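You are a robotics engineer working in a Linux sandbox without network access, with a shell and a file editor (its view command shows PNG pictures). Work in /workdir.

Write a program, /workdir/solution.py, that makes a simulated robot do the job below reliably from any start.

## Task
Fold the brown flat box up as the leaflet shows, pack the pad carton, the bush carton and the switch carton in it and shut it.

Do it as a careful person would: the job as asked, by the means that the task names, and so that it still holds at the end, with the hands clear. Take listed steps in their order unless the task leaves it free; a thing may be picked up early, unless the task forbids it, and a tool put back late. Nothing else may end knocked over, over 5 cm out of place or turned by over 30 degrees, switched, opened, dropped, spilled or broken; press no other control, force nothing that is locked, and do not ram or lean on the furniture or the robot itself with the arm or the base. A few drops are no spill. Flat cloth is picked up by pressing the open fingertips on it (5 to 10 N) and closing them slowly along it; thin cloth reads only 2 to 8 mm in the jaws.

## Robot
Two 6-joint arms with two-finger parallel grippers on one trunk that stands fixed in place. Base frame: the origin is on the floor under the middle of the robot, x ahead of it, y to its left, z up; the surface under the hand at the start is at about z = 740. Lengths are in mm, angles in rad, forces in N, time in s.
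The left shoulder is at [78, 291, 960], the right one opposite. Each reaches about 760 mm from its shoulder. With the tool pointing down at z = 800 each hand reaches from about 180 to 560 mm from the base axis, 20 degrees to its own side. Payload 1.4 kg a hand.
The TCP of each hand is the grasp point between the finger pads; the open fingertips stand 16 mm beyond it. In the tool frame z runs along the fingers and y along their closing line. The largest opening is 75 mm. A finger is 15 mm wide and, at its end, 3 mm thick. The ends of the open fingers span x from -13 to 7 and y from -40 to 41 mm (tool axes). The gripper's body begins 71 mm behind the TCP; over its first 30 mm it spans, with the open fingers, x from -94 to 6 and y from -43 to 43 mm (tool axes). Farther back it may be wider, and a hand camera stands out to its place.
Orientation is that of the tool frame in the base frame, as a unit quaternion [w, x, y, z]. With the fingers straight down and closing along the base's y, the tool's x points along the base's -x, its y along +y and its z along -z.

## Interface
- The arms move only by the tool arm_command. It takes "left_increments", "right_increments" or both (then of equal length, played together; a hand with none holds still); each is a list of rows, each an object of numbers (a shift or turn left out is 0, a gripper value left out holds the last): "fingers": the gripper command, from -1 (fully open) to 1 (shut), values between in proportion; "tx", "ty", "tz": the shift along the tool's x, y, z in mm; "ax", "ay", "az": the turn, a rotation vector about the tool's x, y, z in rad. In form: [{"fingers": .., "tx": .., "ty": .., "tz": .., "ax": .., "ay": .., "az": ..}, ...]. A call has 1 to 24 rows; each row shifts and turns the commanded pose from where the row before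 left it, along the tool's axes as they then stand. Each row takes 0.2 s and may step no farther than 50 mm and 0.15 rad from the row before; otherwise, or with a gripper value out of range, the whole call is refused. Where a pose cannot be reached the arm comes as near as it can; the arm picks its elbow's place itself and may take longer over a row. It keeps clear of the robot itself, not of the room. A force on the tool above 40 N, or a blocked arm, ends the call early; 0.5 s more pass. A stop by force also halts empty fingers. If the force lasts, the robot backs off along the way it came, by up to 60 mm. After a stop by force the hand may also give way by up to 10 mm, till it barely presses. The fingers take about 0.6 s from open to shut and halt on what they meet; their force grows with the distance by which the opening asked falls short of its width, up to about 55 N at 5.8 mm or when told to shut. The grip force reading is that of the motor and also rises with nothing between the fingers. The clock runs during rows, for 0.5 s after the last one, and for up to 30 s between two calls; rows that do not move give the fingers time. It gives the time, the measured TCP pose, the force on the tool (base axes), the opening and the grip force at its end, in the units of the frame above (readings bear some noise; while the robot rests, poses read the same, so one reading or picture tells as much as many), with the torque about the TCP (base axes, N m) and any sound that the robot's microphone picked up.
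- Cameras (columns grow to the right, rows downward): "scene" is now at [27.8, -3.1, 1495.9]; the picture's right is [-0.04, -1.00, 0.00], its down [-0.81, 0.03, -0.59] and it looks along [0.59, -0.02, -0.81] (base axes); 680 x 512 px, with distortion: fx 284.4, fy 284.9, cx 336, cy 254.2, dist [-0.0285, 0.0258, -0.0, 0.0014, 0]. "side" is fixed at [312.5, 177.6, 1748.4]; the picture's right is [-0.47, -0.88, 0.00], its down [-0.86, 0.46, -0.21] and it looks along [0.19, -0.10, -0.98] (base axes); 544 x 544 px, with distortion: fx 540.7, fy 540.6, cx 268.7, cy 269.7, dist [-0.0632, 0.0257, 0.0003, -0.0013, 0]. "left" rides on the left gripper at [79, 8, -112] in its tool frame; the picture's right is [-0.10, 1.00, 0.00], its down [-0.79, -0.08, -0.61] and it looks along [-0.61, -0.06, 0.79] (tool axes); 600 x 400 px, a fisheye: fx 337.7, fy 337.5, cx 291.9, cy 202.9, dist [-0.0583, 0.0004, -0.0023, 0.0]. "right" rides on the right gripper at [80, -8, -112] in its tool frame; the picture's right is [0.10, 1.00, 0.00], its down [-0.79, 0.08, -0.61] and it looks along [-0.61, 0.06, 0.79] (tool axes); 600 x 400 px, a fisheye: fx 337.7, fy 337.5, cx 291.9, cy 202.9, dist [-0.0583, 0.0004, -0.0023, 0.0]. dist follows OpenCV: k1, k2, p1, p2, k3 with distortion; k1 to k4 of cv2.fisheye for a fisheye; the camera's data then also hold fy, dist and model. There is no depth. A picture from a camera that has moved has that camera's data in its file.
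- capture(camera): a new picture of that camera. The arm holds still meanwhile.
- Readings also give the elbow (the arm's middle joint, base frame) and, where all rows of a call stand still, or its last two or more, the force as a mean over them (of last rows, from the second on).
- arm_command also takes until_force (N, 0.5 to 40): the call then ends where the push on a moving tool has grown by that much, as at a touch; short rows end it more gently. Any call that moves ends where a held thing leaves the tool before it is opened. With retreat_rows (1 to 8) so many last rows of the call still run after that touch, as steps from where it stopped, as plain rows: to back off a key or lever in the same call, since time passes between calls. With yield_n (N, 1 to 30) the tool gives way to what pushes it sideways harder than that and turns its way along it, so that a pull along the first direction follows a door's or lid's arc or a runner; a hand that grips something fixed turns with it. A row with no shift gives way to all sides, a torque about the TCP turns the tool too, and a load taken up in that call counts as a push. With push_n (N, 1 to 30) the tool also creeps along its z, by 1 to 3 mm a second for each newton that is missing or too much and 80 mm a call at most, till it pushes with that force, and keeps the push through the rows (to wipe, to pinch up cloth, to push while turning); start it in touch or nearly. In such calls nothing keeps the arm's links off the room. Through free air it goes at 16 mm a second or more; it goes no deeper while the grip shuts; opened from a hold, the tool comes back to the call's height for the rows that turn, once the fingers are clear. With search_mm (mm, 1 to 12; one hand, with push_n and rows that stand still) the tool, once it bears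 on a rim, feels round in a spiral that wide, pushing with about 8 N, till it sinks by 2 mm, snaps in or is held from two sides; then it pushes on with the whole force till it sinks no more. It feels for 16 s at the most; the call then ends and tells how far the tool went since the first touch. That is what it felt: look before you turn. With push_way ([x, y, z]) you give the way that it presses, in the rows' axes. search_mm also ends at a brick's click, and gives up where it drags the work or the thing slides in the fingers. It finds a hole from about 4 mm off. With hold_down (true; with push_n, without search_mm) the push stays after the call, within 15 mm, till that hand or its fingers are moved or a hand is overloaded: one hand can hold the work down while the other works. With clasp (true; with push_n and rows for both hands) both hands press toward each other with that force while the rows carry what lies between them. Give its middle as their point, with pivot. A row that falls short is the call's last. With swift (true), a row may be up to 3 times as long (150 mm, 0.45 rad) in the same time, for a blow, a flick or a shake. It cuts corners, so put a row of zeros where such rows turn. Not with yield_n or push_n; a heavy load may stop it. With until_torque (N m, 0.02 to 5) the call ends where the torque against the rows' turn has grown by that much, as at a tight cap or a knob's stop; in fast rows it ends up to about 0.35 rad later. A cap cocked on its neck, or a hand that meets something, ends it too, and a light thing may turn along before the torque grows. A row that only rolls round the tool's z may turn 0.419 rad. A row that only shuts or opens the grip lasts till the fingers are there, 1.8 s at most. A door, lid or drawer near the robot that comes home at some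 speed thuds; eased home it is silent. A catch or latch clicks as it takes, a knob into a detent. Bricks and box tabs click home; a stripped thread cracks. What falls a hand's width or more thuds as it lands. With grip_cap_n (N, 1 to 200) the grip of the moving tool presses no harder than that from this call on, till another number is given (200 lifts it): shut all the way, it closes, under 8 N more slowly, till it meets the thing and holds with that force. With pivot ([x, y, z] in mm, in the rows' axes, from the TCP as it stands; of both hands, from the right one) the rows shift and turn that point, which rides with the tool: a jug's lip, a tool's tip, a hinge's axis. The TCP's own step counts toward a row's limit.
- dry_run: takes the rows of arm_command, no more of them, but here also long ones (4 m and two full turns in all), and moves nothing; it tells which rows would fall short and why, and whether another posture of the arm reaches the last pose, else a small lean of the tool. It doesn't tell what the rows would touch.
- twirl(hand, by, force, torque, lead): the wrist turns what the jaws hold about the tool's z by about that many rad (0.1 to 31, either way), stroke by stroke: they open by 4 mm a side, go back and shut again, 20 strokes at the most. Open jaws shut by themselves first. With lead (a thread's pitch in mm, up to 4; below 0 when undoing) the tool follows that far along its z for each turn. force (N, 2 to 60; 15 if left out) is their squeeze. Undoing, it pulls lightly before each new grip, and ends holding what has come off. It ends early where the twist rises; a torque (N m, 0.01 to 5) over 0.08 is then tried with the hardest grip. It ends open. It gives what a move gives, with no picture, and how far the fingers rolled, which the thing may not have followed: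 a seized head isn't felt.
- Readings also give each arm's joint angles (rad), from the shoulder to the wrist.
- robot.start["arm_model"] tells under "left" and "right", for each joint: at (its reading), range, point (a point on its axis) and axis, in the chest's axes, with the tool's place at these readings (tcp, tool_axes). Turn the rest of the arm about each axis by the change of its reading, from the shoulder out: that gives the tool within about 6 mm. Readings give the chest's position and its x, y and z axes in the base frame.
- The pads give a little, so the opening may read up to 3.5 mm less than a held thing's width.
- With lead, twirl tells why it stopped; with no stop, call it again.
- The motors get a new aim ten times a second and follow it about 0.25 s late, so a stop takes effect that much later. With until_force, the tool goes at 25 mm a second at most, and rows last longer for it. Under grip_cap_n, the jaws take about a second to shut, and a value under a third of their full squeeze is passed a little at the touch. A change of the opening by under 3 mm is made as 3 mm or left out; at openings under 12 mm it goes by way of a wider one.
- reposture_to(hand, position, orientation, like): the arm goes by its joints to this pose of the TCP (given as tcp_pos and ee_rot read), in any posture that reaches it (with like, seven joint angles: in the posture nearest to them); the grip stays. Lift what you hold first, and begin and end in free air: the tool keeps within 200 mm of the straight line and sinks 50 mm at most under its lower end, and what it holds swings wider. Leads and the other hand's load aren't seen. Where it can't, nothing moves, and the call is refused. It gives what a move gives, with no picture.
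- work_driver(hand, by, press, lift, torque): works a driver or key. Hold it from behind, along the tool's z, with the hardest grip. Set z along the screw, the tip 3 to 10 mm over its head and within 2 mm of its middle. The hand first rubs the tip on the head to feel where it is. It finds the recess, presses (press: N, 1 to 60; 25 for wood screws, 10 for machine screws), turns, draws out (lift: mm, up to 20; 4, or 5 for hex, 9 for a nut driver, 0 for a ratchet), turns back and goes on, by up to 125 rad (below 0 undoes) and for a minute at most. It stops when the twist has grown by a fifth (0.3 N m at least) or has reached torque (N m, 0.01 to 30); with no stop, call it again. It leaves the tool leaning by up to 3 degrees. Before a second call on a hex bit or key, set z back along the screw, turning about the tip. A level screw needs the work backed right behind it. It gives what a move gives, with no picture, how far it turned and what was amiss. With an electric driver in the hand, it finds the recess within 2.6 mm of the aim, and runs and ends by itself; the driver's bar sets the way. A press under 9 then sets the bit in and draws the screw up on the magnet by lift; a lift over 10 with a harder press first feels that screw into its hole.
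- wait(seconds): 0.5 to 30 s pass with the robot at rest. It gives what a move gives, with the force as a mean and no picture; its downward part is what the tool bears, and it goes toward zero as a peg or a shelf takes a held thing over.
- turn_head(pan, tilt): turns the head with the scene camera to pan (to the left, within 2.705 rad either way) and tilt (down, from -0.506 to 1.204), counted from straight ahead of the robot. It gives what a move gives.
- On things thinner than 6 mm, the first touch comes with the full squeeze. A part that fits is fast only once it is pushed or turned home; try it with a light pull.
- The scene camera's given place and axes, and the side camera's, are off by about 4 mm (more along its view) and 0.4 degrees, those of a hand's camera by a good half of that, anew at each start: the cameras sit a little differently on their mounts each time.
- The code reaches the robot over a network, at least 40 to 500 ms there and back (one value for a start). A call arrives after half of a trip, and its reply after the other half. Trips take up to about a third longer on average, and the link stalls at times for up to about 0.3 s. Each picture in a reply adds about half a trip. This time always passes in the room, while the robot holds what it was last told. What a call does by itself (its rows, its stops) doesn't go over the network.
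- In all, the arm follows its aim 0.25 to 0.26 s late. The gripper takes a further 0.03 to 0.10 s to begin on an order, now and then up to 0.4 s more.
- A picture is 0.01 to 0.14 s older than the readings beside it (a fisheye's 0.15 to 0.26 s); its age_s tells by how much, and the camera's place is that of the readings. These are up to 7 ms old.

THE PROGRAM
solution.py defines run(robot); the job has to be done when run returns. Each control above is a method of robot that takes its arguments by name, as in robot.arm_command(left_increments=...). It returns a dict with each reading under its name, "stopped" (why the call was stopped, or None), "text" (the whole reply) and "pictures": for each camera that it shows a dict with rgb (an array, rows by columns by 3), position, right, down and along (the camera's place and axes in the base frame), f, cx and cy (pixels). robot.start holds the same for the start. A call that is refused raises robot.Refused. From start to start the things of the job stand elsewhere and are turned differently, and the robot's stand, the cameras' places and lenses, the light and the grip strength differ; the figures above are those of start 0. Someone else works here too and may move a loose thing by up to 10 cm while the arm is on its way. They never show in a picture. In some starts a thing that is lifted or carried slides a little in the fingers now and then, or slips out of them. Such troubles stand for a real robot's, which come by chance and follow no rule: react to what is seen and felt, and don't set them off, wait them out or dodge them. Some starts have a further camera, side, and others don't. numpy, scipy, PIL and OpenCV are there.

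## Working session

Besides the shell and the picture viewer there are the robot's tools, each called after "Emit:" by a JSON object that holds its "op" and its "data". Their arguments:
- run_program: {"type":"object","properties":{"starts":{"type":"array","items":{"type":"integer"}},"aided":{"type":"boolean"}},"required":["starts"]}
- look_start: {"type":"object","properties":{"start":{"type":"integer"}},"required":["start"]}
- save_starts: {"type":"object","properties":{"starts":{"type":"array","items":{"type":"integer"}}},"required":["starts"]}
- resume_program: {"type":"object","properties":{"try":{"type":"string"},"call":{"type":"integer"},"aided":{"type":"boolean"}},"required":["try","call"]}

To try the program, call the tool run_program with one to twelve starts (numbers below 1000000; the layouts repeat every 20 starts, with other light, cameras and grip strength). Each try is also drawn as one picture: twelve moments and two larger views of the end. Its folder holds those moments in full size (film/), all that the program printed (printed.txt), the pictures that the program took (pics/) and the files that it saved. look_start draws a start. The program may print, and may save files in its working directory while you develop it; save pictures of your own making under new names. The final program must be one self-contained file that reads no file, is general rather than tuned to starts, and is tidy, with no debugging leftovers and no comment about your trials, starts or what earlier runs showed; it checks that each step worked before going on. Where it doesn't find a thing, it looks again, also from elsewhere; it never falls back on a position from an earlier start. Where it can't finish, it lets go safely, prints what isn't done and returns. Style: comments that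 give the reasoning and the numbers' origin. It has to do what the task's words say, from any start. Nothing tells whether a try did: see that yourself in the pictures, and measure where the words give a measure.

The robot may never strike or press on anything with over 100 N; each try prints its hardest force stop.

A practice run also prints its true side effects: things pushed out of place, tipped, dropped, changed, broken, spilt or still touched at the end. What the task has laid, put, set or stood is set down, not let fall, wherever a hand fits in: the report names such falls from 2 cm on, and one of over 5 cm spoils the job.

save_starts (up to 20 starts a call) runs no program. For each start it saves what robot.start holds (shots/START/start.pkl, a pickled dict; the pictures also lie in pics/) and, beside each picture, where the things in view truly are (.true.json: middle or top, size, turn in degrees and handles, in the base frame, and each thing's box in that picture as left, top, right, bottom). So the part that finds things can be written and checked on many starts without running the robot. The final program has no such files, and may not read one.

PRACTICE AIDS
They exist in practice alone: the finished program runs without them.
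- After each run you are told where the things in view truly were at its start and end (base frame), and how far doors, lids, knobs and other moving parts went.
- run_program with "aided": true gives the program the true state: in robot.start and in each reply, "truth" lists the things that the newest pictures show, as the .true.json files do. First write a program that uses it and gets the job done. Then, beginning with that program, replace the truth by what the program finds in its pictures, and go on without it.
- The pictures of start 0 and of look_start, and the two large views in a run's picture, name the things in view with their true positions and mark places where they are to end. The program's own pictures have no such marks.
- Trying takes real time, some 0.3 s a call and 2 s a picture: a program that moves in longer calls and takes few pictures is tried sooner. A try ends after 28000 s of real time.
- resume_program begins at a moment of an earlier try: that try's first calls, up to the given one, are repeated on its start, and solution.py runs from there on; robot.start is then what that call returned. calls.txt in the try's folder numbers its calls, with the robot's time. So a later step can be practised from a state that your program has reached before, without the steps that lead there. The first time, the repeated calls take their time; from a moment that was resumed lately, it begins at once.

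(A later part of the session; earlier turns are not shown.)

```bash
cd /workdir; ls; wc -l src/*; cat build.sh; cat dev/use.sh; cat src/a_head.py src/b_camera.py
```

```text
build.sh
dev
log.txt
pics
runs
shots
solution.py
src
start0
tab.py
tab2.py
    57 src/a_head.py
    91 src/b_camera.py
   214 src/c_box.py
   117 src/d_belief.py
   217 src/e_arm.py
   122 src/f_find.py
   205 src/g_cell.py
   298 src/h_moves.py
   371 src/i_fold.py
   198 src/j_pack.py
   142 src/k_shut.py
    76 src/z_main.py
  2108 total
cat /workdir/src/*.py > /workdir/solution.py
# usage: use.sh [run-number step [stop]] : sets solution.py to the harness, resuming at that step
cd /workdir
if [ -n "$1" ] && [ "$1" != "-" ]; then d=$(basename runs/$1*); echo "FROM='$d/ck$2'; STOP=${3:-None}" > solution.py; echo $d; grep "^== $2 " runs/$d/log.txt; else echo "STOP=${2:-None}" > solution.py; fi
echo "exec(open('/workdir/dev/H.py').read())" >> solution.py
"""Folds the flat service kit box, packs the three cartons and shuts the lid."""
import itertools
import re
from contextlib import suppress
from dataclasses import dataclass, replace

import cv2
import numpy as np
from scipy.ndimage import binary_fill_holes, map_coordinates
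from scipy.spatial.transform import Rotation

DEG = np.pi / 180
UP = np.array([0.0, 0.0, 1.0])
AHEAD = np.array([1.0, 0.0, 0.0])
ZERO = np.zeros(3)
TABLE = 740.0  # height of the bench top, from the task; the arms' calibration takes up the rest


class Trouble(Exception):
    """A step went wrong in a way that looking again and retrying may mend."""


def vec(*values):
    return np.array(values, float)


def unit(v):
    return v / np.linalg.norm(v)


def lean(way, toward, angle):
    """A way turned by so many degrees toward another that is square to it."""
    return way * np.cos(angle * DEG) + toward * np.sin(angle * DEG)


def rot(v):
    """The rotation matrix of a rotation vector."""
    return cv2.Rodrigues(np.asarray(v, float))[0]


def rotvec(matrix):
    return Rotation.from_matrix(matrix).as_rotvec()


def skew(v):
    return np.array([[0, -v[2], v[1]], [v[2], 0, -v[0]], [-v[1], v[0], 0]])


def nearest_rotation(matrix):
    u, _, v = np.linalg.svd(matrix)
    return u @ v


def wrap(angle):
    return (angle + np.pi) % (2 * np.pi) - np.pi


# ---------------------------------------------------------------- pictures

class Picture:
    """One picture with its lens and its camera's place."""

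    def __init__(self, data):
        self.rgb = np.asarray(data["rgb"])
        self.position = vec(*data["position"])
        self.axes = nearest_rotation(np.array([data["right"], data["down"], data["along"]], float).T)
        # As reported; and the part of the state that holds this camera's errors, the map from there
        # to its shift and turn, and the point that it turns about.
        self.reported, self.block, self.errors, self.pivot = (self.position, self.axes), None, None, None
        self.focal = vec(data["f"], data.get("fy", data["f"]))
        self.centre = vec(data["cx"], data["cy"])
        self.dist = vec(*data.get("dist", [0] * 5))
        self.fisheye = data.get("model") == "fisheye"
        colour = cv2.GaussianBlur(self.rgb.astype("f4"), (0, 0), 0.8)
        self.light = colour.mean(-1)
        # Red minus blue over the sum: about 0.17 higher on card than on the bench, in light or shade.
        self.brown = (colour[..., 0] - colour[..., 2]) / (colour.sum(-1) + 10)
        # The black hands hide things. Card in shade is as dark but browner, and dark lines under
        # 5 px are only its cut edges.
        dark = self.light < 0.45 * np.percentile(self.light, 85)
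        black = dark & (self.brown < np.median(np.append(self.brown[dark], 0)) + 0.1)
        black = cv2.morphologyEx(black.astype("u1"), cv2.MORPH_OPEN, np.ones((5, 5)))
        self.hidden = cv2.dilate(black, np.ones((7, 7)))

    def correct(self, error):
        """Shifts and turns the camera from its reported place."""
        position, axes = self.reported
        self.position = self.pivot + error[:3] + rot(error[3:]) @ (position - self.pivot)
        self.axes = rot(error[3:]) @ axes

    def project(self, points):
        x, y, z = np.moveaxis((points - self.position) @ self.axes, -1, 0)
        k = self.dist
        if self.fisheye:
            r = np.hypot(x, y) + 1e-9
            t = np.minimum(np.arctan2(r, z), 1.5)
            gain = t * np.polyval([k[3], k[2], k[1], k[0], 1], t * t) / r
            u, v = x * gain, y * gain
        else:
            z = np.maximum(z, 0.4 * np.hypot(x, y) + 1e-9)
            x, y = x / z, y / z
            r2 = x * x + y * y
            gain = np.polyval([k[4], k[1], k[0], 1], r2)
            u = x * gain + 2 * k[2] * x * y + k[3] * (r2 + 2 * x * x)
            v = y * gain + 2 * k[3] * x * y + k[2] * (r2 + 2 * y * y)
        return np.stack([u, v], -1) * self.focal + self.centre

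    @staticmethod
    def sample(image, pixels, outside=np.nan, order=1):
        return map_coordinates(image, [pixels[..., 1], pixels[..., 0]], order=order, cval=outside)

    def shows(self, pixels):
        return self.sample(self.hidden, pixels, 1, 0) == 0

    def paint(self, image, corners, value, pieces=4):
        """Fills a polygon of the room. The lens bends its sides, so each is drawn in pieces."""
        points = np.linspace(corners, np.roll(corners, -1, 0), pieces, endpoint=False, axis=1).reshape(-1, 3)
        cv2.fillPoly(image, [(self.project(points) * 16).round().astype("i4")], value, shift=4)

    def draw(self, shape):
        """For each pixel, 0 where it should show no card, 1 on card, and 2 on the tray's steep walls."""
        image = np.zeros(self.light.shape, "f4")
        for corners, (name, _) in sorted(zip(shape.panels(), OUTLINES), key=lambda pair: pair[0][:, 2].mean()):
            normal = unit(np.cross(corners[1] - corners[0], corners[2] - corners[0]))
            facing_up = 1 if name in LID_PARTS else normal[2] * np.sign(normal @ (self.position - corners[0]))
            self.paint(image, corners, np.interp(facing_up, (0.2, 0.7), (2, 1)))
        return image

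    def contrast(self, pixels, normals):
        """The steepest change of light or colour across each pixel's edge, within 1.5 px of it."""
        line = pixels[:, None] + normals[:, None] * np.arange(-2.5, 3)[None, :, None]
        light, brown = np.log(self.sample(self.light, line) + 5), self.sample(self.brown, line)
        change = np.abs(light[:, 2:] - light[:, :-2]) + 2.5 * np.abs(brown[:, 2:] - brown[:, :-2])
        return np.nan_to_num((change * (0.7, 1, 1, 0.7)).max(1))

    def finger_end(self, near):
        """The pixel of a black finger's end, which points up in its hand's pictures, or None."""
        corner = np.round(near).astype(int) - 18
        patch = self.light[corner[1]:corner[1] + 40, corner[0]:corner[0] + 37]
        patch = cv2.resize(patch, None, fx=4, fy=4, interpolation=cv2.INTER_CUBIC)
        finger, behind = np.percentile(patch[-20:], 10), np.median(patch[:40])
        _, labels = cv2.connectedComponents((patch < (finger + behind) / 2).astype("u1"))
        rows, columns = np.nonzero(labels == labels[-1, patch[-1].argmin()])
        if behind < 1.6 * finger or rows.min() < 4 or np.ptp(columns[rows < rows.min() + 16]) > 48:
            return None
        return corner + (vec(columns[rows < rows.min() + 8].mean(), rows.min()) - 1.5) / 4
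```

```bash
cd /workdir; cat src/e_arm.py src/g_cell.py
```

```text
# ---------------------------------------------------------------- the arms

JOINTS = [0, 1, 3, 4, 5, 6]  # the third of the seven readings is not a joint of this arm
# From the force read against the lag behind the command: each joint's stiffness (N m a rad), and
# the lag that its friction leaves (rad).
STIFFNESS = vec(70, 75, 75, 10, 10, 10)
FRICTION_LAG = vec(4, 9, 9, 9, 5, 7) / 1000
FLEX = 0.1  # under load the links bend by a further tenth of the joints' lag, which no reading shows
MID_POSTURE = vec(0.7, 0.6, 1.6, 0.9, 1.57, 0)
TIP = vec(0, 0, 15)  # the end of the shut fingers, in the tool's axes
FINGER_ENDS = np.array([(6.4, 39, 14.6), (6.4, -39, 14.6)])  # the open ends as the camera sees them
ROW_TIME = 0.2
FAST = 230.0  # mm a second: just under a row's limit


@dataclass
class Step:
    """Bring the tool's point to at, with these axes, this opening and this force on the work."""
    at: np.ndarray
    axes: np.ndarray
    point: np.ndarray = None
    opening: float = None
    force: np.ndarray = None
    speed: float = 150.0


class Arm:
    """One arm: its kinematics, its true place, and the rows that take it along a path."""

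    def __init__(self, start, name, belief):
        self.name, self.belief = name, belief
        self.side = 1 if name == "left" else -1
        model = start["arm_model"][name]
        chest, axes = vec(*start["chest position"]), np.array(start["chest axes"]).T
        self.zero, self.limits = np.array(model["at"])[JOINTS], np.array(model["range"])[JOINTS]
        self.points = np.array(model["point"])[JOINTS] @ axes.T + chest
        self.joint_axes = np.array([unit(axes @ model["axis"][j]) for j in JOINTS])
        self.tool = axes @ model["tcp"] + chest, nearest_rotation(axes @ np.array(model["tool_axes"]).T)
        self.foot, self.adrift = self.points[0], False
        self.read(start)
        self.restart()

    def read(self, reply):
        self.readings = list(reply[self.name + "_joint angles"])
        self.joints = np.array(self.readings)[JOINTS]
        w, x, y, z = reply[self.name + "_ee_rot"]
        self.reading = vec(*reply[self.name + "_tcp_pos"]), Rotation.from_quat([x, y, z, w]).as_matrix()
        self.opening = reply[self.name + "_opening"]
        self.felt = vec(*reply[self.name + "_ft_force"])

    def restart(self):
        self.command, self.commanded_joints = self.reading, self.joints
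        self.goal_joints = self.joints
        self.force, self.lead, self.heading = ZERO, np.zeros(6), np.zeros(6)

    def chain(self, joints):
        """The tool's place and axes, a point on each joint's axis, and the tool's Jacobian."""
        turn, shift, points, axes = np.eye(3), ZERO, [], []
        for point, axis, angle in zip(self.points, self.joint_axes, joints - self.zero):
            points.append(turn @ point + shift)
            axes.append(turn @ axis)
            local = rot(axis * angle)
            shift, turn = shift + turn @ (point - local @ point), turn @ local
        at, points, axes = turn @ self.tool[0] + shift, np.array(points), np.array(axes)
        return at, turn @ self.tool[1], points, np.vstack([np.cross(axes, at - points).T, axes.T])

    def solve(self, at, axes, joints=None):
        """Joints for a pose, and how far they stay from their limits (below 0: out of reach)."""
        if joints is None:
            bearing = np.arctan2(at[1] - self.foot[1], at[0] - self.foot[0])
            joints = np.r_[bearing * self.joint_axes[0, 2], MID_POSTURE[1:]]
        scale = vec(1, 1, 1, 200, 200, 200)
        for _ in range(60):
            now, now_axes, _, jacobian = self.chain(joints)
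            error = np.r_[at - now, cv2.Rodrigues(axes @ now_axes.T)[0].ravel()] * scale
            if np.abs(error).max() < 0.02:
                return joints, min((joints - self.limits[:, 0]).min(), (self.limits[:, 1] - joints).min())
            jacobian = jacobian * scale[:, None]
            change = np.linalg.solve(jacobian.T @ jacobian + 25 * np.eye(6), jacobian.T @ error)
            joints = joints + change * min(1, 0.4 / np.abs(change).max())
        return joints, -1.0

    def errors(self, joints, camera=False):
        """How the tool (or its camera) is shifted and turned by each error of ARM_SPREAD."""
        at, axes, points, jacobian = self.chain(joints)
        # Rough link masses (kg) are enough: the fitted sag of each joint scales its torque.
        loads = [(2, (points[1] + points[2]) / 2, 1.5), (3, (points[2] + points[3]) / 2, 1.0),
                 (4, points[4], 0.5), (5, points[5], 0.4), (6, at + axes @ (-35, 0, -100), 0.7)]
        torque = np.zeros(6)
        for count, centre, mass in loads:
            moments = np.cross(centre - points[:count], -UP * 9.81 * mass / 1000)
            torque[:count] += (moments * jacobian[3:, :count].T).sum(1)
        foot = np.eye(6)
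        foot[:3, 3:] = -skew(at - self.foot)
        return np.hstack([jacobian, np.kron(np.eye(2), axes) * camera, (jacobian * torque)[:, 1:5],
                          foot, jacobian * (joints - MID_POSTURE)])

    def error(self, joints):
        return self.errors(joints) @ self.belief.mean[ARMS[self.name]]

    def see_fingers(self, picture):
        """The open fingers' ends in the hand's own picture show how its camera sits on its mount."""
        at, axes = self.reading
        ends = at + FINGER_ENDS @ axes.T
        expected = picture.project(ends)
        found = [picture.finger_end(pixel) for pixel in expected]
        if self.opening > 74 and all(pixel is not None for pixel in found):
            points = ends.repeat(2, 0)
            gradient = pixel_gradient(picture, points, np.tile(np.eye(2), (2, 1)))
            mount = self.errors(self.joints, camera=True) - self.errors(self.joints)
            jacobian = -np.c_[gradient, np.cross(points - at, gradient)] @ mount
            self.belief.measure(ARMS[self.name], jacobian, (found - expected).ravel(), 1.0)

    def pose(self):
        """Where the tool truly is."""
        error = self.error(self.joints) - FLEX * self.chain(self.joints)[3] @ self.lead
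        return self.reading[0] + error[:3], rot(error[3:]) @ self.reading[1]

    def pose_at(self, joints):
        """Where the tool truly is at these joint readings, without a load."""
        (at, axes), error = self.chain(joints)[:2], self.error(joints)
        return at + error[:3], rot(error[3:]) @ axes

    def where(self, point=TIP):
        at, axes = self.pose()
        return at + axes @ point

    def give(self, way, point=TIP):
        """How many millimetres the tool's point gives along a way for each newton along it."""
        _, axes, _, jacobian = self.chain(self.joints)
        return ((np.r_[way, np.cross(axes @ point, way)] @ jacobian) ** 2 / STIFFNESS).sum() / 1000

    def margin(self, at, axes, point=TIP):
        """How far the joints stay from their limits (rad) with the tool's point at this place."""
        return self.joints_for(at - axes @ point, axes)[1]

    def away(self, at):
        return unit((at - self.foot) * (1, 1, 0))

    def easy_axes(self, at, tilt=0.0, roll=0.0):
        """The hand tilted away from the arm's foot, and rolled so that its camera goes outward."""
        camera = rot(-UP * self.side * roll * DEG) @ -self.away(at)
        return rot(np.cross(self.away(at), UP) * tilt * DEG) @ hand_axes(-UP, camera)

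    def off(self, step, shift, **changes):
        """A step through free air, shifted from another. It tilts outward if its reach needs it."""
        at, point = step.at + shift, TIP if step.point is None else step.point
        tilted = (rot(np.cross(self.away(at), UP) * tilt * DEG) @ step.axes for tilt in range(0, 60, 4))
        axes = next((axes for axes in tilted if self.margin(at, axes, point) > 0.15), step.axes)
        return replace(step, **{"at": at, "axes": axes, "force": None, "speed": FAST, **changes})

    def above(self, at, tilt=0.0, roll=0.0, opening=None):
        """A step through free air to an easy pose."""
        return self.off(Step(at, self.easy_axes(at, tilt, roll), opening=opening), ZERO)

    def joints_for(self, at, axes, near=None):
        """The joint readings at which the tool truly has this pose, and their margin."""
        near = self.solve(at, axes, near)[0]
        error = self.error(near)
        return self.solve(at - error[:3], rot(-error[3:]) @ axes, near)

    def rows_to(self, joints, opening):
        """Rows that take the command to these joints, within a row's 50 mm and 0.15 rad."""
        at, axes = self.chain(joints)[:2]
        count = 1 + int(max(np.linalg.norm(at - self.command[0]) / 47,
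                            np.linalg.norm(rotvec(self.command[1].T @ axes)) / 0.14))
        rows = []
        for between in np.linspace(self.commanded_joints, joints, count + 1)[1:]:
            at, axes = self.chain(between)[:2]
            move = np.r_[self.command[1].T @ (at - self.command[0]), rotvec(self.command[1].T @ axes)]
            rows.append(dict(zip(("tx", "ty", "tz", "ax", "ay", "az"), move.tolist())))
            if opening is not None:
                rows[-1]["fingers"] = float(np.clip(1 - opening / 37.5, -1, 1))
            self.command = at, axes
        self.commanded_joints = joints
        return rows

    def plan(self, step):
        """Rows for one step. The command leads the path by what force and friction will bend."""
        self.step = step
        point = TIP if step.point is None else step.point
        force = ZERO if step.force is None else step.force
        first, (last, margin) = self.goal_joints, self.joints_for(step.at - step.axes @ point, step.axes)
        if margin < 0.01:
            raise Trouble(f"the {self.name} arm cannot reach {step.at.round()}")
        start, start_axes = self.pose_at(first)
        start, start_force, stride = start + start_axes @ point, self.force, step.speed * ROW_TIME
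        count = max(1, np.linalg.norm(step.at - start) / stride,
                    np.linalg.norm(rotvec(start_axes.T @ step.axes)) / 0.1,
                    np.linalg.norm(force - start_force) / max(2, stride / 4))
        rows = []
        for share in np.linspace(0, 1, int(np.ceil(count - 0.05)) + 1)[1:]:
            # The point goes straight. The hand turns as the joints would, so never past their limits.
            between = first + (last - first) * share
            axes = self.pose_at(between)[1]
            joints, margin = self.joints_for(start + (step.at - start) * share - axes @ point, axes, between)
            joints = joints if margin > 0.08 else between
            self.force = start_force + (force - start_force) * share
            wrench = np.r_[self.force, np.cross(axes @ point, self.force)] / 1000
            lead = self.chain(joints)[3].T @ wrench / STIFFNESS
            # Friction opposes a joint's motion, or the growing load on one that stands still.
            loading = np.where(np.abs(lead) > np.abs(self.lead), lead - self.lead, 0)
            moving = joints - self.goal_joints
            drive = np.where(np.abs(moving) > 0.002, moving, moving + loading)
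            self.heading = np.clip(self.heading + drive / 0.002, -1, 1)
            self.goal_joints, self.lead = joints, lead
            rows += self.rows_to(joints + (1 + FLEX) * lead + FRICTION_LAG * self.heading, step.opening)
        return rows


def hand_axes(along, camera, pitch=0.0):
    """Tool axes with the fingers along one way and the camera to another, then pitched toward it."""
    z = unit(along)
    x = unit(camera - z * (z @ camera))
    return np.array([x, np.cross(z, x), z]).T @ rot(vec(0, pitch * DEG, 0))


# ---------------------------------------------------------------- the robot as a whole

PARKED = vec(300, 420, 950)  # the left hand's place out of the head's view of the box
WIDE = vec(180, 540, 1000)  # and out of its view of the whole bench


class Cell:
    """The robot's controls, with both arms and the belief kept up to date.

    The blank lies with its lid to the right or to the left. All moves are written for the right
    and mirrored for the left: front is the arm at the box's front wall, back the one at its lid.
    """

    def __init__(self, robot):
        self.robot, self.belief = robot, Belief()
        self.left, self.right = (Arm(robot.start, name, self.belief) for name in ("left", "right"))
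        self.arms = (self.left, self.right)
        self.mirror, self.bench_edge, self.clicks = 1, None, 0

    @property
    def front(self):
        return self.arms[::self.mirror][0]

    @property
    def back(self):
        return self.arms[::self.mirror][1]

    def other(self, arm):
        return self.right if arm is self.left else self.left

    def way(self, x, y, z=0.0):
        """A way in the box's axes, in the room."""
        return rot(UP * self.belief.mean[2]) @ vec(x, y, z)

    def at(self, x, y, z=0.0):
        """A point in the box's axes, in the room."""
        return vec(*self.belief.mean[:2], TABLE) + self.way(x, y, z)

    def place(self, x, y=0.0, turn=0.0):
        """A place for the box, mirrored. Unturned, it lies straight across the bench."""
        return vec(x, y * self.mirror, (90 + self.mirror * (90 + turn)) * DEG)

    def read(self, reply):
        for arm in self.arms:
            arm.read(reply)
        self.clicks += reply["text"].count("click")

    def restart(self, arms, stopped=True):
        """Commands each hand to where it is.

        After a stop its command is only roughly known, and after a row out of reach it may be off.
        Close to other things the robot refuses; this is then made up for when the arm is parked.
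        """
        for arm in arms:
            (at, axes), arm.adrift = arm.reading, True
            if stopped:
                arm.restart()
            x, y, z, w = Rotation.from_matrix(axes).as_quat()
            with suppress(self.robot.Refused):
                reply = self.robot.reposture_to(hand=arm.name, position=at.tolist(), orientation=[w, x, y, z],
                                                like=arm.readings)
                arm.restart()
                arm.adrift = False
                self.read(reply)

    def move(self, paths, tries=6, **options):
        """Takes each arm along its steps, two arms step for step together."""
        before = [dict(vars(arm)) for arm in paths]
        rows, ends = {arm: [] for arm in paths}, []
        try:
            for steps in zip(*paths.values()):
                for arm, step in zip(paths, steps):
                    rows[arm] += arm.plan(step)
                ends.append(max(map(len, rows.values())))
                for some in rows.values():
                    some += [{}] * (ends[-1] - len(some))
        except Trouble:
            for arm, state in zip(paths, before):
                vars(arm).update(state)
            raise
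        for first in range(0, ends[-1], 24):
            chunk = {arm.name + "_increments": rows[arm][first:first + 24] for arm in paths}
            reply = self.robot.arm_command(**chunk, **options)
            self.read(reply)
            if not reply["stopped"] and "out of reach" not in reply["text"]:
                continue
            pressing = {arm: [arm.step] for arm in self.arms if arm not in paths and arm.force.any()}
            self.restart(self.arms, reply["stopped"])
            # Card that slides between the fingers passes for a thing lost: press on and carry on.
            row = re.search(r"row (\d+).*held thing left", reply["stopped"] or "")
            if not row or not tries:
                raise Trouble(reply["stopped"] or "out of reach")
            if pressing:
                self.move(pressing, tries - 1)
            done = np.searchsorted(ends, first + int(row[1]))
            return self.move({arm: steps[done:] for arm, steps in paths.items()}, tries - 1, **options)

    def go(self, arm, *steps, **options):
        self.move({arm: steps}, **options)

    def pause(self, seconds):
        self.read(self.robot.wait(seconds=seconds))

    def grip(self, arm, step, force, least):
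        """Shuts the fingers at this step, and checks that at least so many mm lie between them."""
        self.go(arm, *[replace(step, opening=0)] * 4, grip_cap_n=force)
        if arm.opening < least:
            raise Trouble(f"the {arm.name} hand shut on nothing")

    def park(self, *arms, at=PARKED, opening=None):
        self.move({arm: [arm.above(at * (1, arm.side, 1), opening=opening)] for arm in arms or self.arms})
        self.restart([arm for arm in arms or self.arms if arm.adrift])

    def back_off(self):
        """Eases both hands where they are, lets go, draws them out along their fingers and parks."""
        for arm in self.arms:
            at, axes = arm.pose()
            here, opening = Step(at, axes, ZERO, speed=60), min(arm.opening + 20, 75)
            out = arm.off(here, -60 * axes[:, 2], speed=100)
            self.go(arm, here, *[replace(here, opening=opening)] * 2, out,
                    arm.off(out, UP * max(0, PARKED[2] - out.at[2])))
        self.park()

    def picture(self, arm=None):
        """A picture from a hand or else the head, with the known errors of its camera put right."""
        camera = arm.name if arm else "scene"
        reply = self.robot.capture(camera=camera)
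        self.clicks += reply["text"].count("click")
        picture = Picture(reply["pictures"][camera])
        if arm:
            arm.see_fingers(picture)
            picture.block, picture.pivot = ARMS[arm.name], arm.reading[0]
            picture.errors = arm.errors(arm.joints, camera=True)
        else:
            picture.block, picture.pivot = HEAD, picture.position
            picture.errors = np.kron(np.eye(2), picture.axes)
        picture.correct(picture.errors @ self.belief.mean[picture.block])
        if self.bench_edge:  # the floor may be as brown as the card
            floor = np.array([(x, y, TABLE) for x, y in ((-300, -500), (3, -500), (3, 500), (-300, 500))])
            picture.paint(picture.hidden, floor + AHEAD * self.bench_edge, 1, 20)
        return picture

    def sees_box(self, arm=None):
        return self.belief.observe(self.picture(arm)) > 0

    def look(self, arm):
        """Checks the box's place from this hand, else from the head. It may have slid meanwhile."""
        picture = self.picture(arm)
        for shift, turn in ((3, 1), (12, 4)):
            self.belief.shaken(shift, turn)
            if self.belief.observe(picture):
                return
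        if not self.sees_box():
            raise Trouble("the box is not where it was")

    def survey(self):
        """Finds the box with the head, wherever it lies and however far a raised lid has swung."""
        belief, picture = self.belief, self.picture()
        belief.shaken(4, 1)
        if belief.observe(picture):
            return picture
        # Shut, the box looks the same from both ends. Once found, it won't have turned round.
        yaws = belief.mean[2] + np.arange(-45, 46, 3) * DEG if self.bench_edge else np.arange(0, 360, 3) * DEG
        guesses = [belief.mean[BOX][3:].copy()]
        if belief.angle("back") > 5:
            for angles in resting_angles(COVER)[::3]:
                guesses.append(guesses[0].copy())
                guesses[-1][[CREASES.index(crease) for crease in COVER]] = angles * DEG
        (share, *place), angles = max(((find_box(picture, guess, yaws), guess) for guess in guesses),
                                      key=lambda found: found[0])
        if share < 0.5:
            raise Trouble("the box is not in view")
        belief.put(np.r_[place, angles])
        belief.observe(picture)
        return picture

    def sights(self, creases):
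        """Pictures of these panels from the head and, slantwise from either side, from both hands."""
        self.park()
        pictures = [self.survey()]
        corners = np.vstack([corners for corners, (name, _) in zip(self.belief.shape().panels(), OUTLINES)
                             if name in creases])
        target = (corners.min(0) + corners.max(0)) / 2
        height = max(corners[:, 2].max() for corners in self.belief.shape().panels()) + 50
        for arm in self.arms:
            # From here the target lies 300 mm off, in the half of the picture that the hand leaves free.
            at = arm.foot + arm.away(target) * max(np.linalg.norm((target - arm.foot)[:2]) - 90, 250)
            self.go(arm, arm.above(vec(*at[:2], max(target[2] + 150, height)), 24, opening=75))
            pictures.append(self.picture(arm))
            self.park(arm)
        return pictures

    def inspect(self, *groups):
        """Measures the angles of creases, group by group. Those of a group are searched together."""
        creases = [crease for group in groups for crease in group]
        for crease in creases:
            self.belief.expect(crease, self.belief.angle(crease), 8)
        pictures = self.sights(creases)
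        for group in groups:
            self.belief.scan(pictures, group)
        self.belief.shaken(3, 1)
        for picture in pictures:
            self.belief.observe(picture)
```

```bash
cd /workdir; cat src/i_fold.py src/z_main.py
```

```text
# ---------------------------------------------------------------- folding the tray

# The least angles at which the creases have to rest. A side that leans out holds its ears up under
# the top, an ear that stands out jams the wall that is raised against it, and a wing lands on the
# side instead of going in behind it. The flap only needs a start.
LEAST = {"side": 84, "ear": 84, "wing": 72, "flap": 55}


def is_folded(cell, crease):
    return cell.belief.angle(crease) >= LEAST[crease if crease in LEAST else crease[0]]


def check_creases(cell, creases, *groups):
    """Measures these groups of creases, or else these creases one by one, and checks the latter."""
    cell.inspect(*groups or [[crease] for crease in creases])
    for crease in creases:
        if not is_folded(cell, crease):
            raise Trouble(f"{crease} stands at {cell.belief.angle(crease):.0f} degrees")


def work_places(cell):
    """Where the flat blank lies for its far side, its near side, the ears and front, and the back.

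    Both arms reach its middle at about 370. The far side has to stay clear of the leaflet, the
    near side's edge (152 from the middle) has to lie on the bench, and so has most of the base.
    """
    edge = cell.bench_edge
    return {"far": cell.place(max(335, edge + 75), 30), "near": cell.place(max(385, edge + 170), 30),
            "front": cell.place(368), "back": cell.place(385, 0, 15)}


def overfold_side(cell, sweep, start, top):
    """Takes a side from start up and over to top, holds it there and lets it come back upright."""
    arm, crease = sweep.arm, sweep.crease
    depth = min(12, crease.at(51, start)[2] - TABLE - 1.5)

    def on_pad(angle):
        return crease.at(51, angle) + sweep.axes[:, 2] * np.interp(angle, (25, 70), (depth, 14))

    def push(angle):
        """The pad's friction lets its push on the edge point 25 degrees above level at the most."""
        rise = 25 - 0.4 * max(0, angle - 30)
        lever = np.interp(angle, (65, 80), (51, 45)) * np.sin((angle + rise) * DEG)
        return 0.9 * YIELD_TORQUE / lever * crease.way(180 - rise)

    cell.go(arm, sweep.step(on_pad(start) + crease.way() * 7, speed=60), sweep.step(on_pad(start), push(start), 40))
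    for angle in (30, 48, 66, 84):
        if angle > start:
            sweep.to(angle, on_pad(angle), push(angle), (0.6, 0))
    radius = np.clip(sweep.reached()[0], 30, 38)

    def tip(angle, torque, turn=90):
        return crease.at(radius, angle), crease.way(angle + turn) * torque / radius

    for angle in (102, 120, 137):
        sweep.to(angle, *tip(angle, 0.95 * YIELD_TORQUE), (0.6, 0))
    # From 136 degrees on the ears meet the flat walls and bend back, which takes ever more torque.
    for torque in range(220, 571, 70):
        angle = max(angle + 0.7, sweep.reached()[1] + 1)
        cell.go(arm, sweep.step(*tip(angle, torque, 100)))
        if sweep.reached()[1] > top:
            break
    cell.pause(12)
    cell.go(arm, sweep.step(*tip(angle, YIELD_TORQUE)),
            *[sweep.step(*tip(back, YIELD_TORQUE * max(0, back - 90) / 60), 100) for back in (135, 119, 103, 88, 72)],
            sweep.step(crease.at(35, 70) + crease.plane(5, 50)))


def fold_side(cell, which):
    """The back hand holds the base down in line with the push, and the front hand folds."""
    near, arm = which == "near", cell.front
    sx = cell.mirror if near else -cell.mirror
    name = ("side", sx)
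    if is_folded(cell, name):
        return
    bring(cell, work_places(cell)[which])
    cell.park(arm)
    hold = Hold(cell, cell.back, (-40 * sx, 47), stance(cell, *(95, 21) if near else (110, 16)), 50)
    crease = Crease(cell, 101.5 * sx, -28, (sx, 0))
    # Pitched, the hand's body stays on its own arm's side of the holding hand.
    axes, start = crease.hand(6, cell.way(0, -1), -30), cell.belief.angle(name)
    sweep = Sweep(cell, arm, crease, axes, crease.pad_corner(axes, 50), 0.5)
    if start < 9:
        # On the near side, an upright hand gives least under the push and the lift together.
        spot, pitch = (-15, 0) if near else (-25, -30)
        start = flick(cell, Crease(cell, 101.5 * sx, spot, (sx, 0)), crease.hand(6, cell.way(0, -1), pitch),
                      50, 50.9, 7, (10, 23, 38), hold)
        cell.go(arm, sweep.step(crease.at(60, start)))
    else:
        cell.go(arm, arm.off(sweep.step(crease.at(58, start), opening=50), UP * 70))
        cell.look(arm)
        hold.press(17, crease.way() * 2)
    overfold_side(cell, sweep, start, 148 if start < 60 else 152)
    hold.leave()
    cell.belief.expect(name, 87, 5)
    for sy in (1, -1):
        cell.belief.expect(("ear", sx, sy), -30, 15)
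    cell.belief.shaken(5, 1)


def fold_ears(cell, sy):
    """Each arm folds the two ears at its own end, while the other holds the blank's other end."""
    arm = cell.back if sy > 0 else cell.front
    bring(cell, work_places(cell)["front"])
    cell.park(arm)
    hold = Hold(cell, cell.other(arm), (0, -160 if sy > 0 else 200), stance(cell, 180 + 80 * sy, 12), 70)
    hold.press(15)
    for sx in (cell.mirror, -cell.mirror):
        name = ("ear", sx, sy)
        if not is_folded(cell, name):
            roll_over(cell, arm, name, (131.5 * sx, 68 * sy), (0, sy), (sx, 0), 41, 166, 6, (0, -10, 10))
    hold.leave()


# The front wall is rolled over the ears by the two fingers as a fork. Each row gives the hand's
# slant, the opening, and the force outward and upward that the creases then need.
# First the inner fingertip (at so many mm out and up from the crease) bends the inner wall down:
BEND = [(0, 84, 20, 4, -2, 0), (-10, 84, 25, 44, -3, -1), (-20, 75, 30, 46, -3, -3), (-24, 63, 35, 44, -1, -5),
        (-23, 52, 35, 38, 0, -8)]
# Then the hand rights itself about the outer fingertip, which keeps the front wall upright:
PIVOT = [(37, 45, -3, -7), (30, 42, -3, -6), (23, 39, -4, -5), (12, 34, -5, -4), (0, 29, -6, -3)]
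# It leans on inward, which lifts the tabs over the floor as the inner fingertip brings them home:
TUCK = [(-8, 30, -5, -1), (-15, 32, -4, 0), (-15, 26, -4, 0), (-15, 21, -4, 0)]
# Last, in a light grip, righting the hand and pressing down draw the inner wall into its slots:
SEAT = [(-8, 13, -4, -3), (0, 10, -4, -6), (0, 10, -4, -12), (0, 10, -4, -18), (0, 10, -4, -24)]


def roll_front(cell, crease, start):
    """start is the angle of the strip's edge, or None where the top has been bent before."""
    def step(out, up, slant, opening, force_out=0.0, force_up=0.0, outer=False, depth=0.0):
        axes = crease.hand(slant)
        point = crease.fingertip(axes, opening, outer) - UP * depth
        return Step(crease.hinge + crease.plane(out, up), axes, point, opening,
                    crease.plane(force_out, force_up), 60 if outer else 100)

    def lift(angle, force=0.0, gap=0.0):
        """The flat strip's edge lies on the back of the shut fingers, 22 mm above their end."""
        cos, sin = np.cos(angle * DEG), np.sin(angle * DEG)
        return step(106 * cos + 0.5 + gap, 106 * sin - 20.7, 20, 4, -force * sin, force * cos)

    def on_wall(angle, row, depth, gap=0.0):
        """The outer finger's pad on the front wall's top edge."""
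        return step(51 * np.cos(angle * DEG) + CARD / 2 + gap, 51 * np.sin(angle * DEG) + 1.5, *row, True, depth)

    arm, wall = cell.front, cell.belief.angle("front")
    if start is None:
        cell.go(arm, arm.off(on_wall(wall, (25, 75, 0, 0), 12, 8), UP * 80), on_wall(wall, (25, 75, 0, 0), 12, 8),
                on_wall(max(wall, 65), (25, 75, -1.5, 0), 14), step(5, 35, 30, 75, -2, 0, True))
    else:
        cell.go(arm, step(112, 80, 10, 40), lift(start + 20, gap=30), lift(start, gap=10), lift(start),
                *[lift(*row) for row in ((35, 0.8), (50, 1.3), (65, 1.5), (80, 1.6)) if row[0] > start])
    # One call for each row, as the fingers need the time to follow.
    for row in BEND[3 if start is None else 0:]:
        cell.go(arm, step(*row))
    for row in PIVOT:
        cell.go(arm, step(CARD / 2, 23, *row, outer=True))
    for row in TUCK:
        cell.go(arm, on_wall(90, row, 31))
    cell.grip(arm, on_wall(90, (-15, 17, -4, 0), 31), 35, 5)
    for number, row in enumerate(SEAT):
        if number < 2 or cell.clicks < 2:
            cell.go(arm, *[replace(on_wall(90, row, 31), opening=0)] * 2, grip_cap_n=10)
    cell.go(arm, replace(on_wall(90, (0, 10, -2, 0), 31), opening=0))
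    cell.go(arm, *[on_wall(90, (0, 30, 0, 0), 31, 10)] * 2, step(11, 90, 0, 30, outer=True), grip_cap_n=200)


def fold_front(cell):
    if cell.clicks:
        return
    arm, crease = cell.front, Crease(cell, 0, -71.5, (0, -1))
    wall, bent = cell.belief.angle("front"), cell.belief.angle("top") + cell.belief.angle("inner")
    bring(cell, work_places(cell)["front"])
    hold = Hold(cell, cell.back, (0, 30), cell.back.easy_axes(cell.at(0, 30), 22, -62), 0)
    if wall + bent / 2 < 14:
        # Front wall, top and inner wall rise as one strip, as the innermost crease takes most torque.
        start = flick(cell, crease, crease.hand(6), 40, 105.5, 4, (6, 14, 24, 32, 40, 48, 55), hold) - 3
    else:
        cell.look(cell.back)
        hold.press(16)
        start = wall + bent / 2 - 3 if bent < 35 else None
    roll_front(cell, crease, start)
    hold.leave()


def check_front(cell):
    """The tabs click as they go home. Without that the wall springs back out."""
    if not cell.clicks:
        cell.inspect(STRIP)
        raise Trouble("the tabs have not clicked home")
    # Once home, they square the sides and the ears, too.
    for name in [*STRIP, ("side", 1), ("side", -1), ("ear", 1, -1), ("ear", -1, -1)]:
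        cell.belief.expect(name, {"top": 83, "inner": 97}.get(name, 90), 0.5)
    cell.park()
    cell.survey()


# ---------------------------------------------------------------- folding the lid

class Handle:
    """The front hand holds the box by its doubled front wall, to move it and to hold it down."""

    def __init__(self, cell):
        self.cell, self.arm = cell, cell.front
        cell.go(self.arm, self.arm.off(self.step(opening=40), UP * 80))
        cell.look(self.arm)
        cell.go(self.arm, self.step(speed=80))
        cell.grip(self.arm, self.step(), 25, 5)
        self.pose = self.step()

    def step(self, **changes):
        """Toward the far side, the hand leaves the near side to its camera and clears the plate."""
        cell = self.cell
        return Step(cell.at(-55 * cell.mirror, -67.9, 24), hand_axes(-UP, cell.way(cell.mirror, 0)), **changes)

    def moved(self, turn, pivot, shift=ZERO, **changes):
        return Step(pivot + turn @ (self.pose.at - pivot) + shift, turn @ self.pose.axes, **changes)

    def press(self):
        self.cell.go(self.arm, replace(self.pose, speed=30), replace(self.pose, force=-UP * 8, speed=60))

    def carry(self, goal):
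        belief, middle = self.cell.belief, self.cell.at(0, 0)
        end = self.moved(rot(UP * wrap(goal[2] - belief.mean[2])), middle, vec(*goal[:2], TABLE) - middle)
        self.cell.go(self.arm, replace(self.pose, speed=60), replace(self.pose, at=self.pose.at + UP * 8, speed=60),
                     replace(end, at=end.at + UP * 8, speed=100))
        self.pose, belief.mean[:3] = end, goal
        belief.shaken(4, 2)
        self.press()
        if self.arm.opening < 5:
            raise Trouble("the box slipped out of the fingers")

    def let_go(self):
        self.cell.go(self.arm, replace(self.pose, speed=60), *[replace(self.pose, opening=30)] * 2,
                     self.arm.off(self.pose, UP * 70))
        self.cell.belief.shaken(2, 1)


class Lid(Crease):
    """The back wall, the lid and its flap as a chain. Their angles all count from the level."""

    def __init__(self, cell):
        super().__init__(cell, 0, 71.5, (0, 1))

    def angles(self):
        return np.cumsum([self.cell.belief.angle(name) for name in ("back", "lid", "flap")])

    def expect(self, *angles):
        for name, angle in zip(("back", "lid", "flap"), np.diff(np.r_[0, angles])):
            self.cell.belief.expect(name, angle, 6)

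    def along(self, back, lid, length=133.0):
        return self.hinge + 51 * self.way(back) + length * self.way(lid)

    def by_flap(self, back, lid, flap, opening=0, pull=0.0, lift=0.0, out=18.0, shift=ZERO):
        """The back hand on the flap. It comes from 28 degrees nearer, as its wrist needs that."""
        near = self.cell.way(self.cell.mirror, 0)
        return Step(self.along(back, lid) + out * self.way(flap) + shift,
                    hand_axes(-lean(self.way(flap), near, 28), near), TIP, opening,
                    pull * self.way(lid) + lift * self.way(lid + 90), 100)

    def take_flap(self, *angles, shift=ZERO):
        arm = self.cell.back
        self.cell.go(arm, replace(self.by_flap(*angles, 70, out=90, shift=shift), speed=FAST),
                     self.by_flap(*angles, 70, shift=shift), self.by_flap(*angles, 20, shift=shift))
        self.cell.grip(arm, self.by_flap(*angles, shift=shift), 200, 1)

    def leave_flap(self, *angles):
        arm = self.cell.back
        held = arm.opening > 1
        self.cell.go(arm, self.by_flap(*angles), *[self.by_flap(*angles, 35)] * 2, self.by_flap(*angles, 35, out=80))
        self.expect(*angles)
        self.cell.look(arm)
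        self.cell.park(arm)
        if not held:
            raise Trouble("the flap slipped out of the fingers")


def is_raised(cell):
    """From 50 degrees on, a hand can get at the lid's wings."""
    return Lid(cell).angles()[1] > 50


def tip_up_flap(cell, handle, lid):
    """Tips the box onto its front edge, which lifts the flap off the bench into the other hand."""
    pivot = cell.at(0, -73)

    def tipped(angle):
        turn = rot(cell.way(1, 0) * angle * DEG)
        return handle.moved(turn, pivot, speed=100), pivot + turn @ (lid.hinge - pivot) - lid.hinge

    cell.go(cell.front, *[tipped(angle)[0] for angle in (0, 8, 16, 24, 32)])
    # Under their own weight the back wall and the lid sag by 4 and 2 degrees.
    lid.take_flap(28, 26, 31, shift=tipped(32)[1])
    cell.move({cell.front: [tipped(angle)[0] for angle in (24, 16, 8, 0)],
               cell.back: [lid.by_flap(28, 30, 31, shift=tipped(angle)[1]) for angle in (24, 16, 8, 0)]})
    handle.press()


def raise_back(cell):
    if is_raised(cell):
        return
    handle, lid, arm = Handle(cell), Lid(cell), cell.back
    handle.carry(work_places(cell)["back"])
    cell.sees_box()
    if lid.angles()[1] < 20:
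        tip_up_flap(cell, handle, lid)
    else:
        lid.take_flap(*lid.angles())
    cell.go(arm, *[lid.by_flap(back, back + 9, back + 3, pull=1.5, lift=0.8) for back in (35, 48, 60, 72, 82, 90)])
    cell.pause(3)
    # With the lid kept upright, pushing it down swings the back wall out and so folds the lid's crease.
    cell.go(arm, *[lid.by_flap(back, 100, 94, pull=pull, lift=1)
                   for back, pull in ((75, 0), (60, -1), (45, -2.5), (28, -4))])
    cell.pause(3)
    cell.go(arm, lid.by_flap(33, 88, 88, pull=-2))
    lid.leave_flap(42, 68, 70)
    handle.let_go()


def check_back(cell):
    cell.inspect(COVER, ["flap"])
    if not is_raised(cell):
        raise Trouble("the lid has not stayed up")


def fold_wings(cell):
    """The box is turned so that the back hand reaches each wing along its crease."""
    handle = Handle(cell)
    for sx, place in ((cell.mirror, cell.place(388, 98, -21)), (-cell.mirror, cell.place(380, 100, -33))):
        if not is_folded(cell, ("wing", sx)):
            handle.carry(place)
            roll_over(cell, cell.back, ("wing", sx), (97 * sx, 224), (sx, 0), (0, 1), 31, 168, 10)
            cell.belief.expect("flap", -6, 6)  # the rolling fingers brush it backward
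    cell.park(cell.back)
    handle.carry(packing_place(cell))
    handle.let_go()


def fold_flap(cell):
    """The lid is lowered while the hand rolls the flap over, as the wrist cannot follow it otherwise."""
    handle, lid, arm = Handle(cell), Lid(cell), cell.back
    if not is_folded(cell, "flap"):
        handle.carry(cell.place(395, 0, 18))
        cell.sees_box()
        start, top = lid.angles(), vec(20, 32, 160)
        lid.take_flap(*start)
        cell.go(arm, *[lid.by_flap(*start + (top - start) * share, lift=-1.2 * share)
                       for share in np.arange(1, 9) / 8])
        cell.pause(5)
        rest = vec(23, 44, 44 + springback(top[2] - top[1]) + 2)
        cell.go(arm, *[lid.by_flap(*angles) for angles in np.linspace(top, rest, 5)[1:]])
        lid.leave_flap(*rest)
    handle.carry(packing_place(cell))
    handle.let_go()


def packing_place(cell):
    """Within both arms' reach with upright hands, and wholly on the bench."""
    return cell.place(max(368, cell.bench_edge + 110))


def put_box_back(cell):
    """Gives whether the box had been moved from there."""
    if lies_at(cell, packing_place(cell), 25, 8):
        return False
    handle = Handle(cell)
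    handle.carry(packing_place(cell))
    handle.let_go()
    return True


# ---------------------------------------------------------------- the job

# Places of the left hand, with tilt and roll, that all show the blank and spread over the joints'
# working ranges, so that the arm's errors can be told apart.
SIGHTS = [(260, 130, 880, 0, 0), (330, 170, 830, 15, 80), (400, 40, 820, 20, -30), (300, -60, 830, 20, -90),
          (430, 110, 800, 0, 90), (300, 60, 790, 10, 30), (380, 200, 800, -10, 0)]


def find_blank(cell):
    cell.read(cell.robot.turn_head(pan=0, tilt=0.95))
    cell.restart(cell.arms)
    cell.park(at=WIDE, opening=75)
    cell.bench_edge = find_bench_edge(cell.survey())
    cell.mirror = 1 if np.cos(cell.belief.mean[2]) < 0 else -1


def calibrate(cell, arm):
    belief, fits = cell.belief, 0
    before = belief.mean.copy(), belief.cov.copy()
    for x, y, z, tilt, roll in SIGHTS:
        at = vec(x, y * arm.side + cell.belief.mean[1] / 2, z)
        cell.go(arm, arm.above(at, tilt, roll, 75))
        fits += cell.sees_box(arm)
    cell.park(arm)
    # Had the blank been moved meanwhile, that would pass for an error of the arm.
    if fits < 4 or not cell.sees_box():
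        belief.mean, belief.cov = before
        raise Trouble(f"the {arm.name} hand does not see the blank where the head does")


def job(cell):
    """The steps in the leaflet's order: what, how it is done, and how it is checked."""
    yield "find the blank", lambda: find_blank(cell), cell.survey
    for arm in cell.arms:
        yield f"calibrate the {arm.name} arm", lambda: calibrate(cell, arm), cell.survey
    yield "make room", lambda: clear_bench(cell), cell.survey
    for which, sx in (("far", -cell.mirror), ("near", cell.mirror)):
        yield (f"fold up the {which} side", lambda: fold_side(cell, which),
               lambda: check_creases(cell, [("side", sx)], [("side", sx)], [("ear", sx, 1)], [("ear", sx, -1)]))
    for which, sy in (("front", -1), ("back", 1)):
        yield (f"fold in the {which} ears", lambda: fold_ears(cell, sy),
               lambda: check_creases(cell, [("ear", 1, sy), ("ear", -1, sy)]))
    yield "roll the front wall over", lambda: fold_front(cell), lambda: check_front(cell)
    yield "fold up the back", lambda: raise_back(cell), lambda: check_back(cell)
    yield "fold in the wings", lambda: fold_wings(cell), lambda: check_creases(cell, [("wing", 1), ("wing", -1)])
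    yield "fold in the flap", lambda: fold_flap(cell), lambda: check_creases(cell, ["flap"])
    for name in CARTONS:
        yield f"pack the {name} carton", lambda: pack(cell, name), lambda: check_packed(cell, name)
    yield "shut the lid", lambda: shut_lid(cell), lambda: check_shut(cell)


def attempt(cell, what, work, check):
    """Tries a step up to four times. Each try leaves out what the last check found done."""
    for _ in range(4):
        done = True
        for part in (work, check):
            try:
                part()
            except (Trouble, cell.robot.Refused) as trouble:
                print(f"{what}: {trouble}")
                done = False
                with suppress(Trouble, cell.robot.Refused):
                    cell.back_off()
        if done:
            return True
    return False


def run(robot):
    cell = Cell(robot)
    steps = job(cell)
    for what, work, check in steps:
        if not attempt(cell, what, work, check):
            print("Not done:", ", ".join([what] + [step[0] for step in steps]))
            return
    print("The box is folded, packed and shut.")
```

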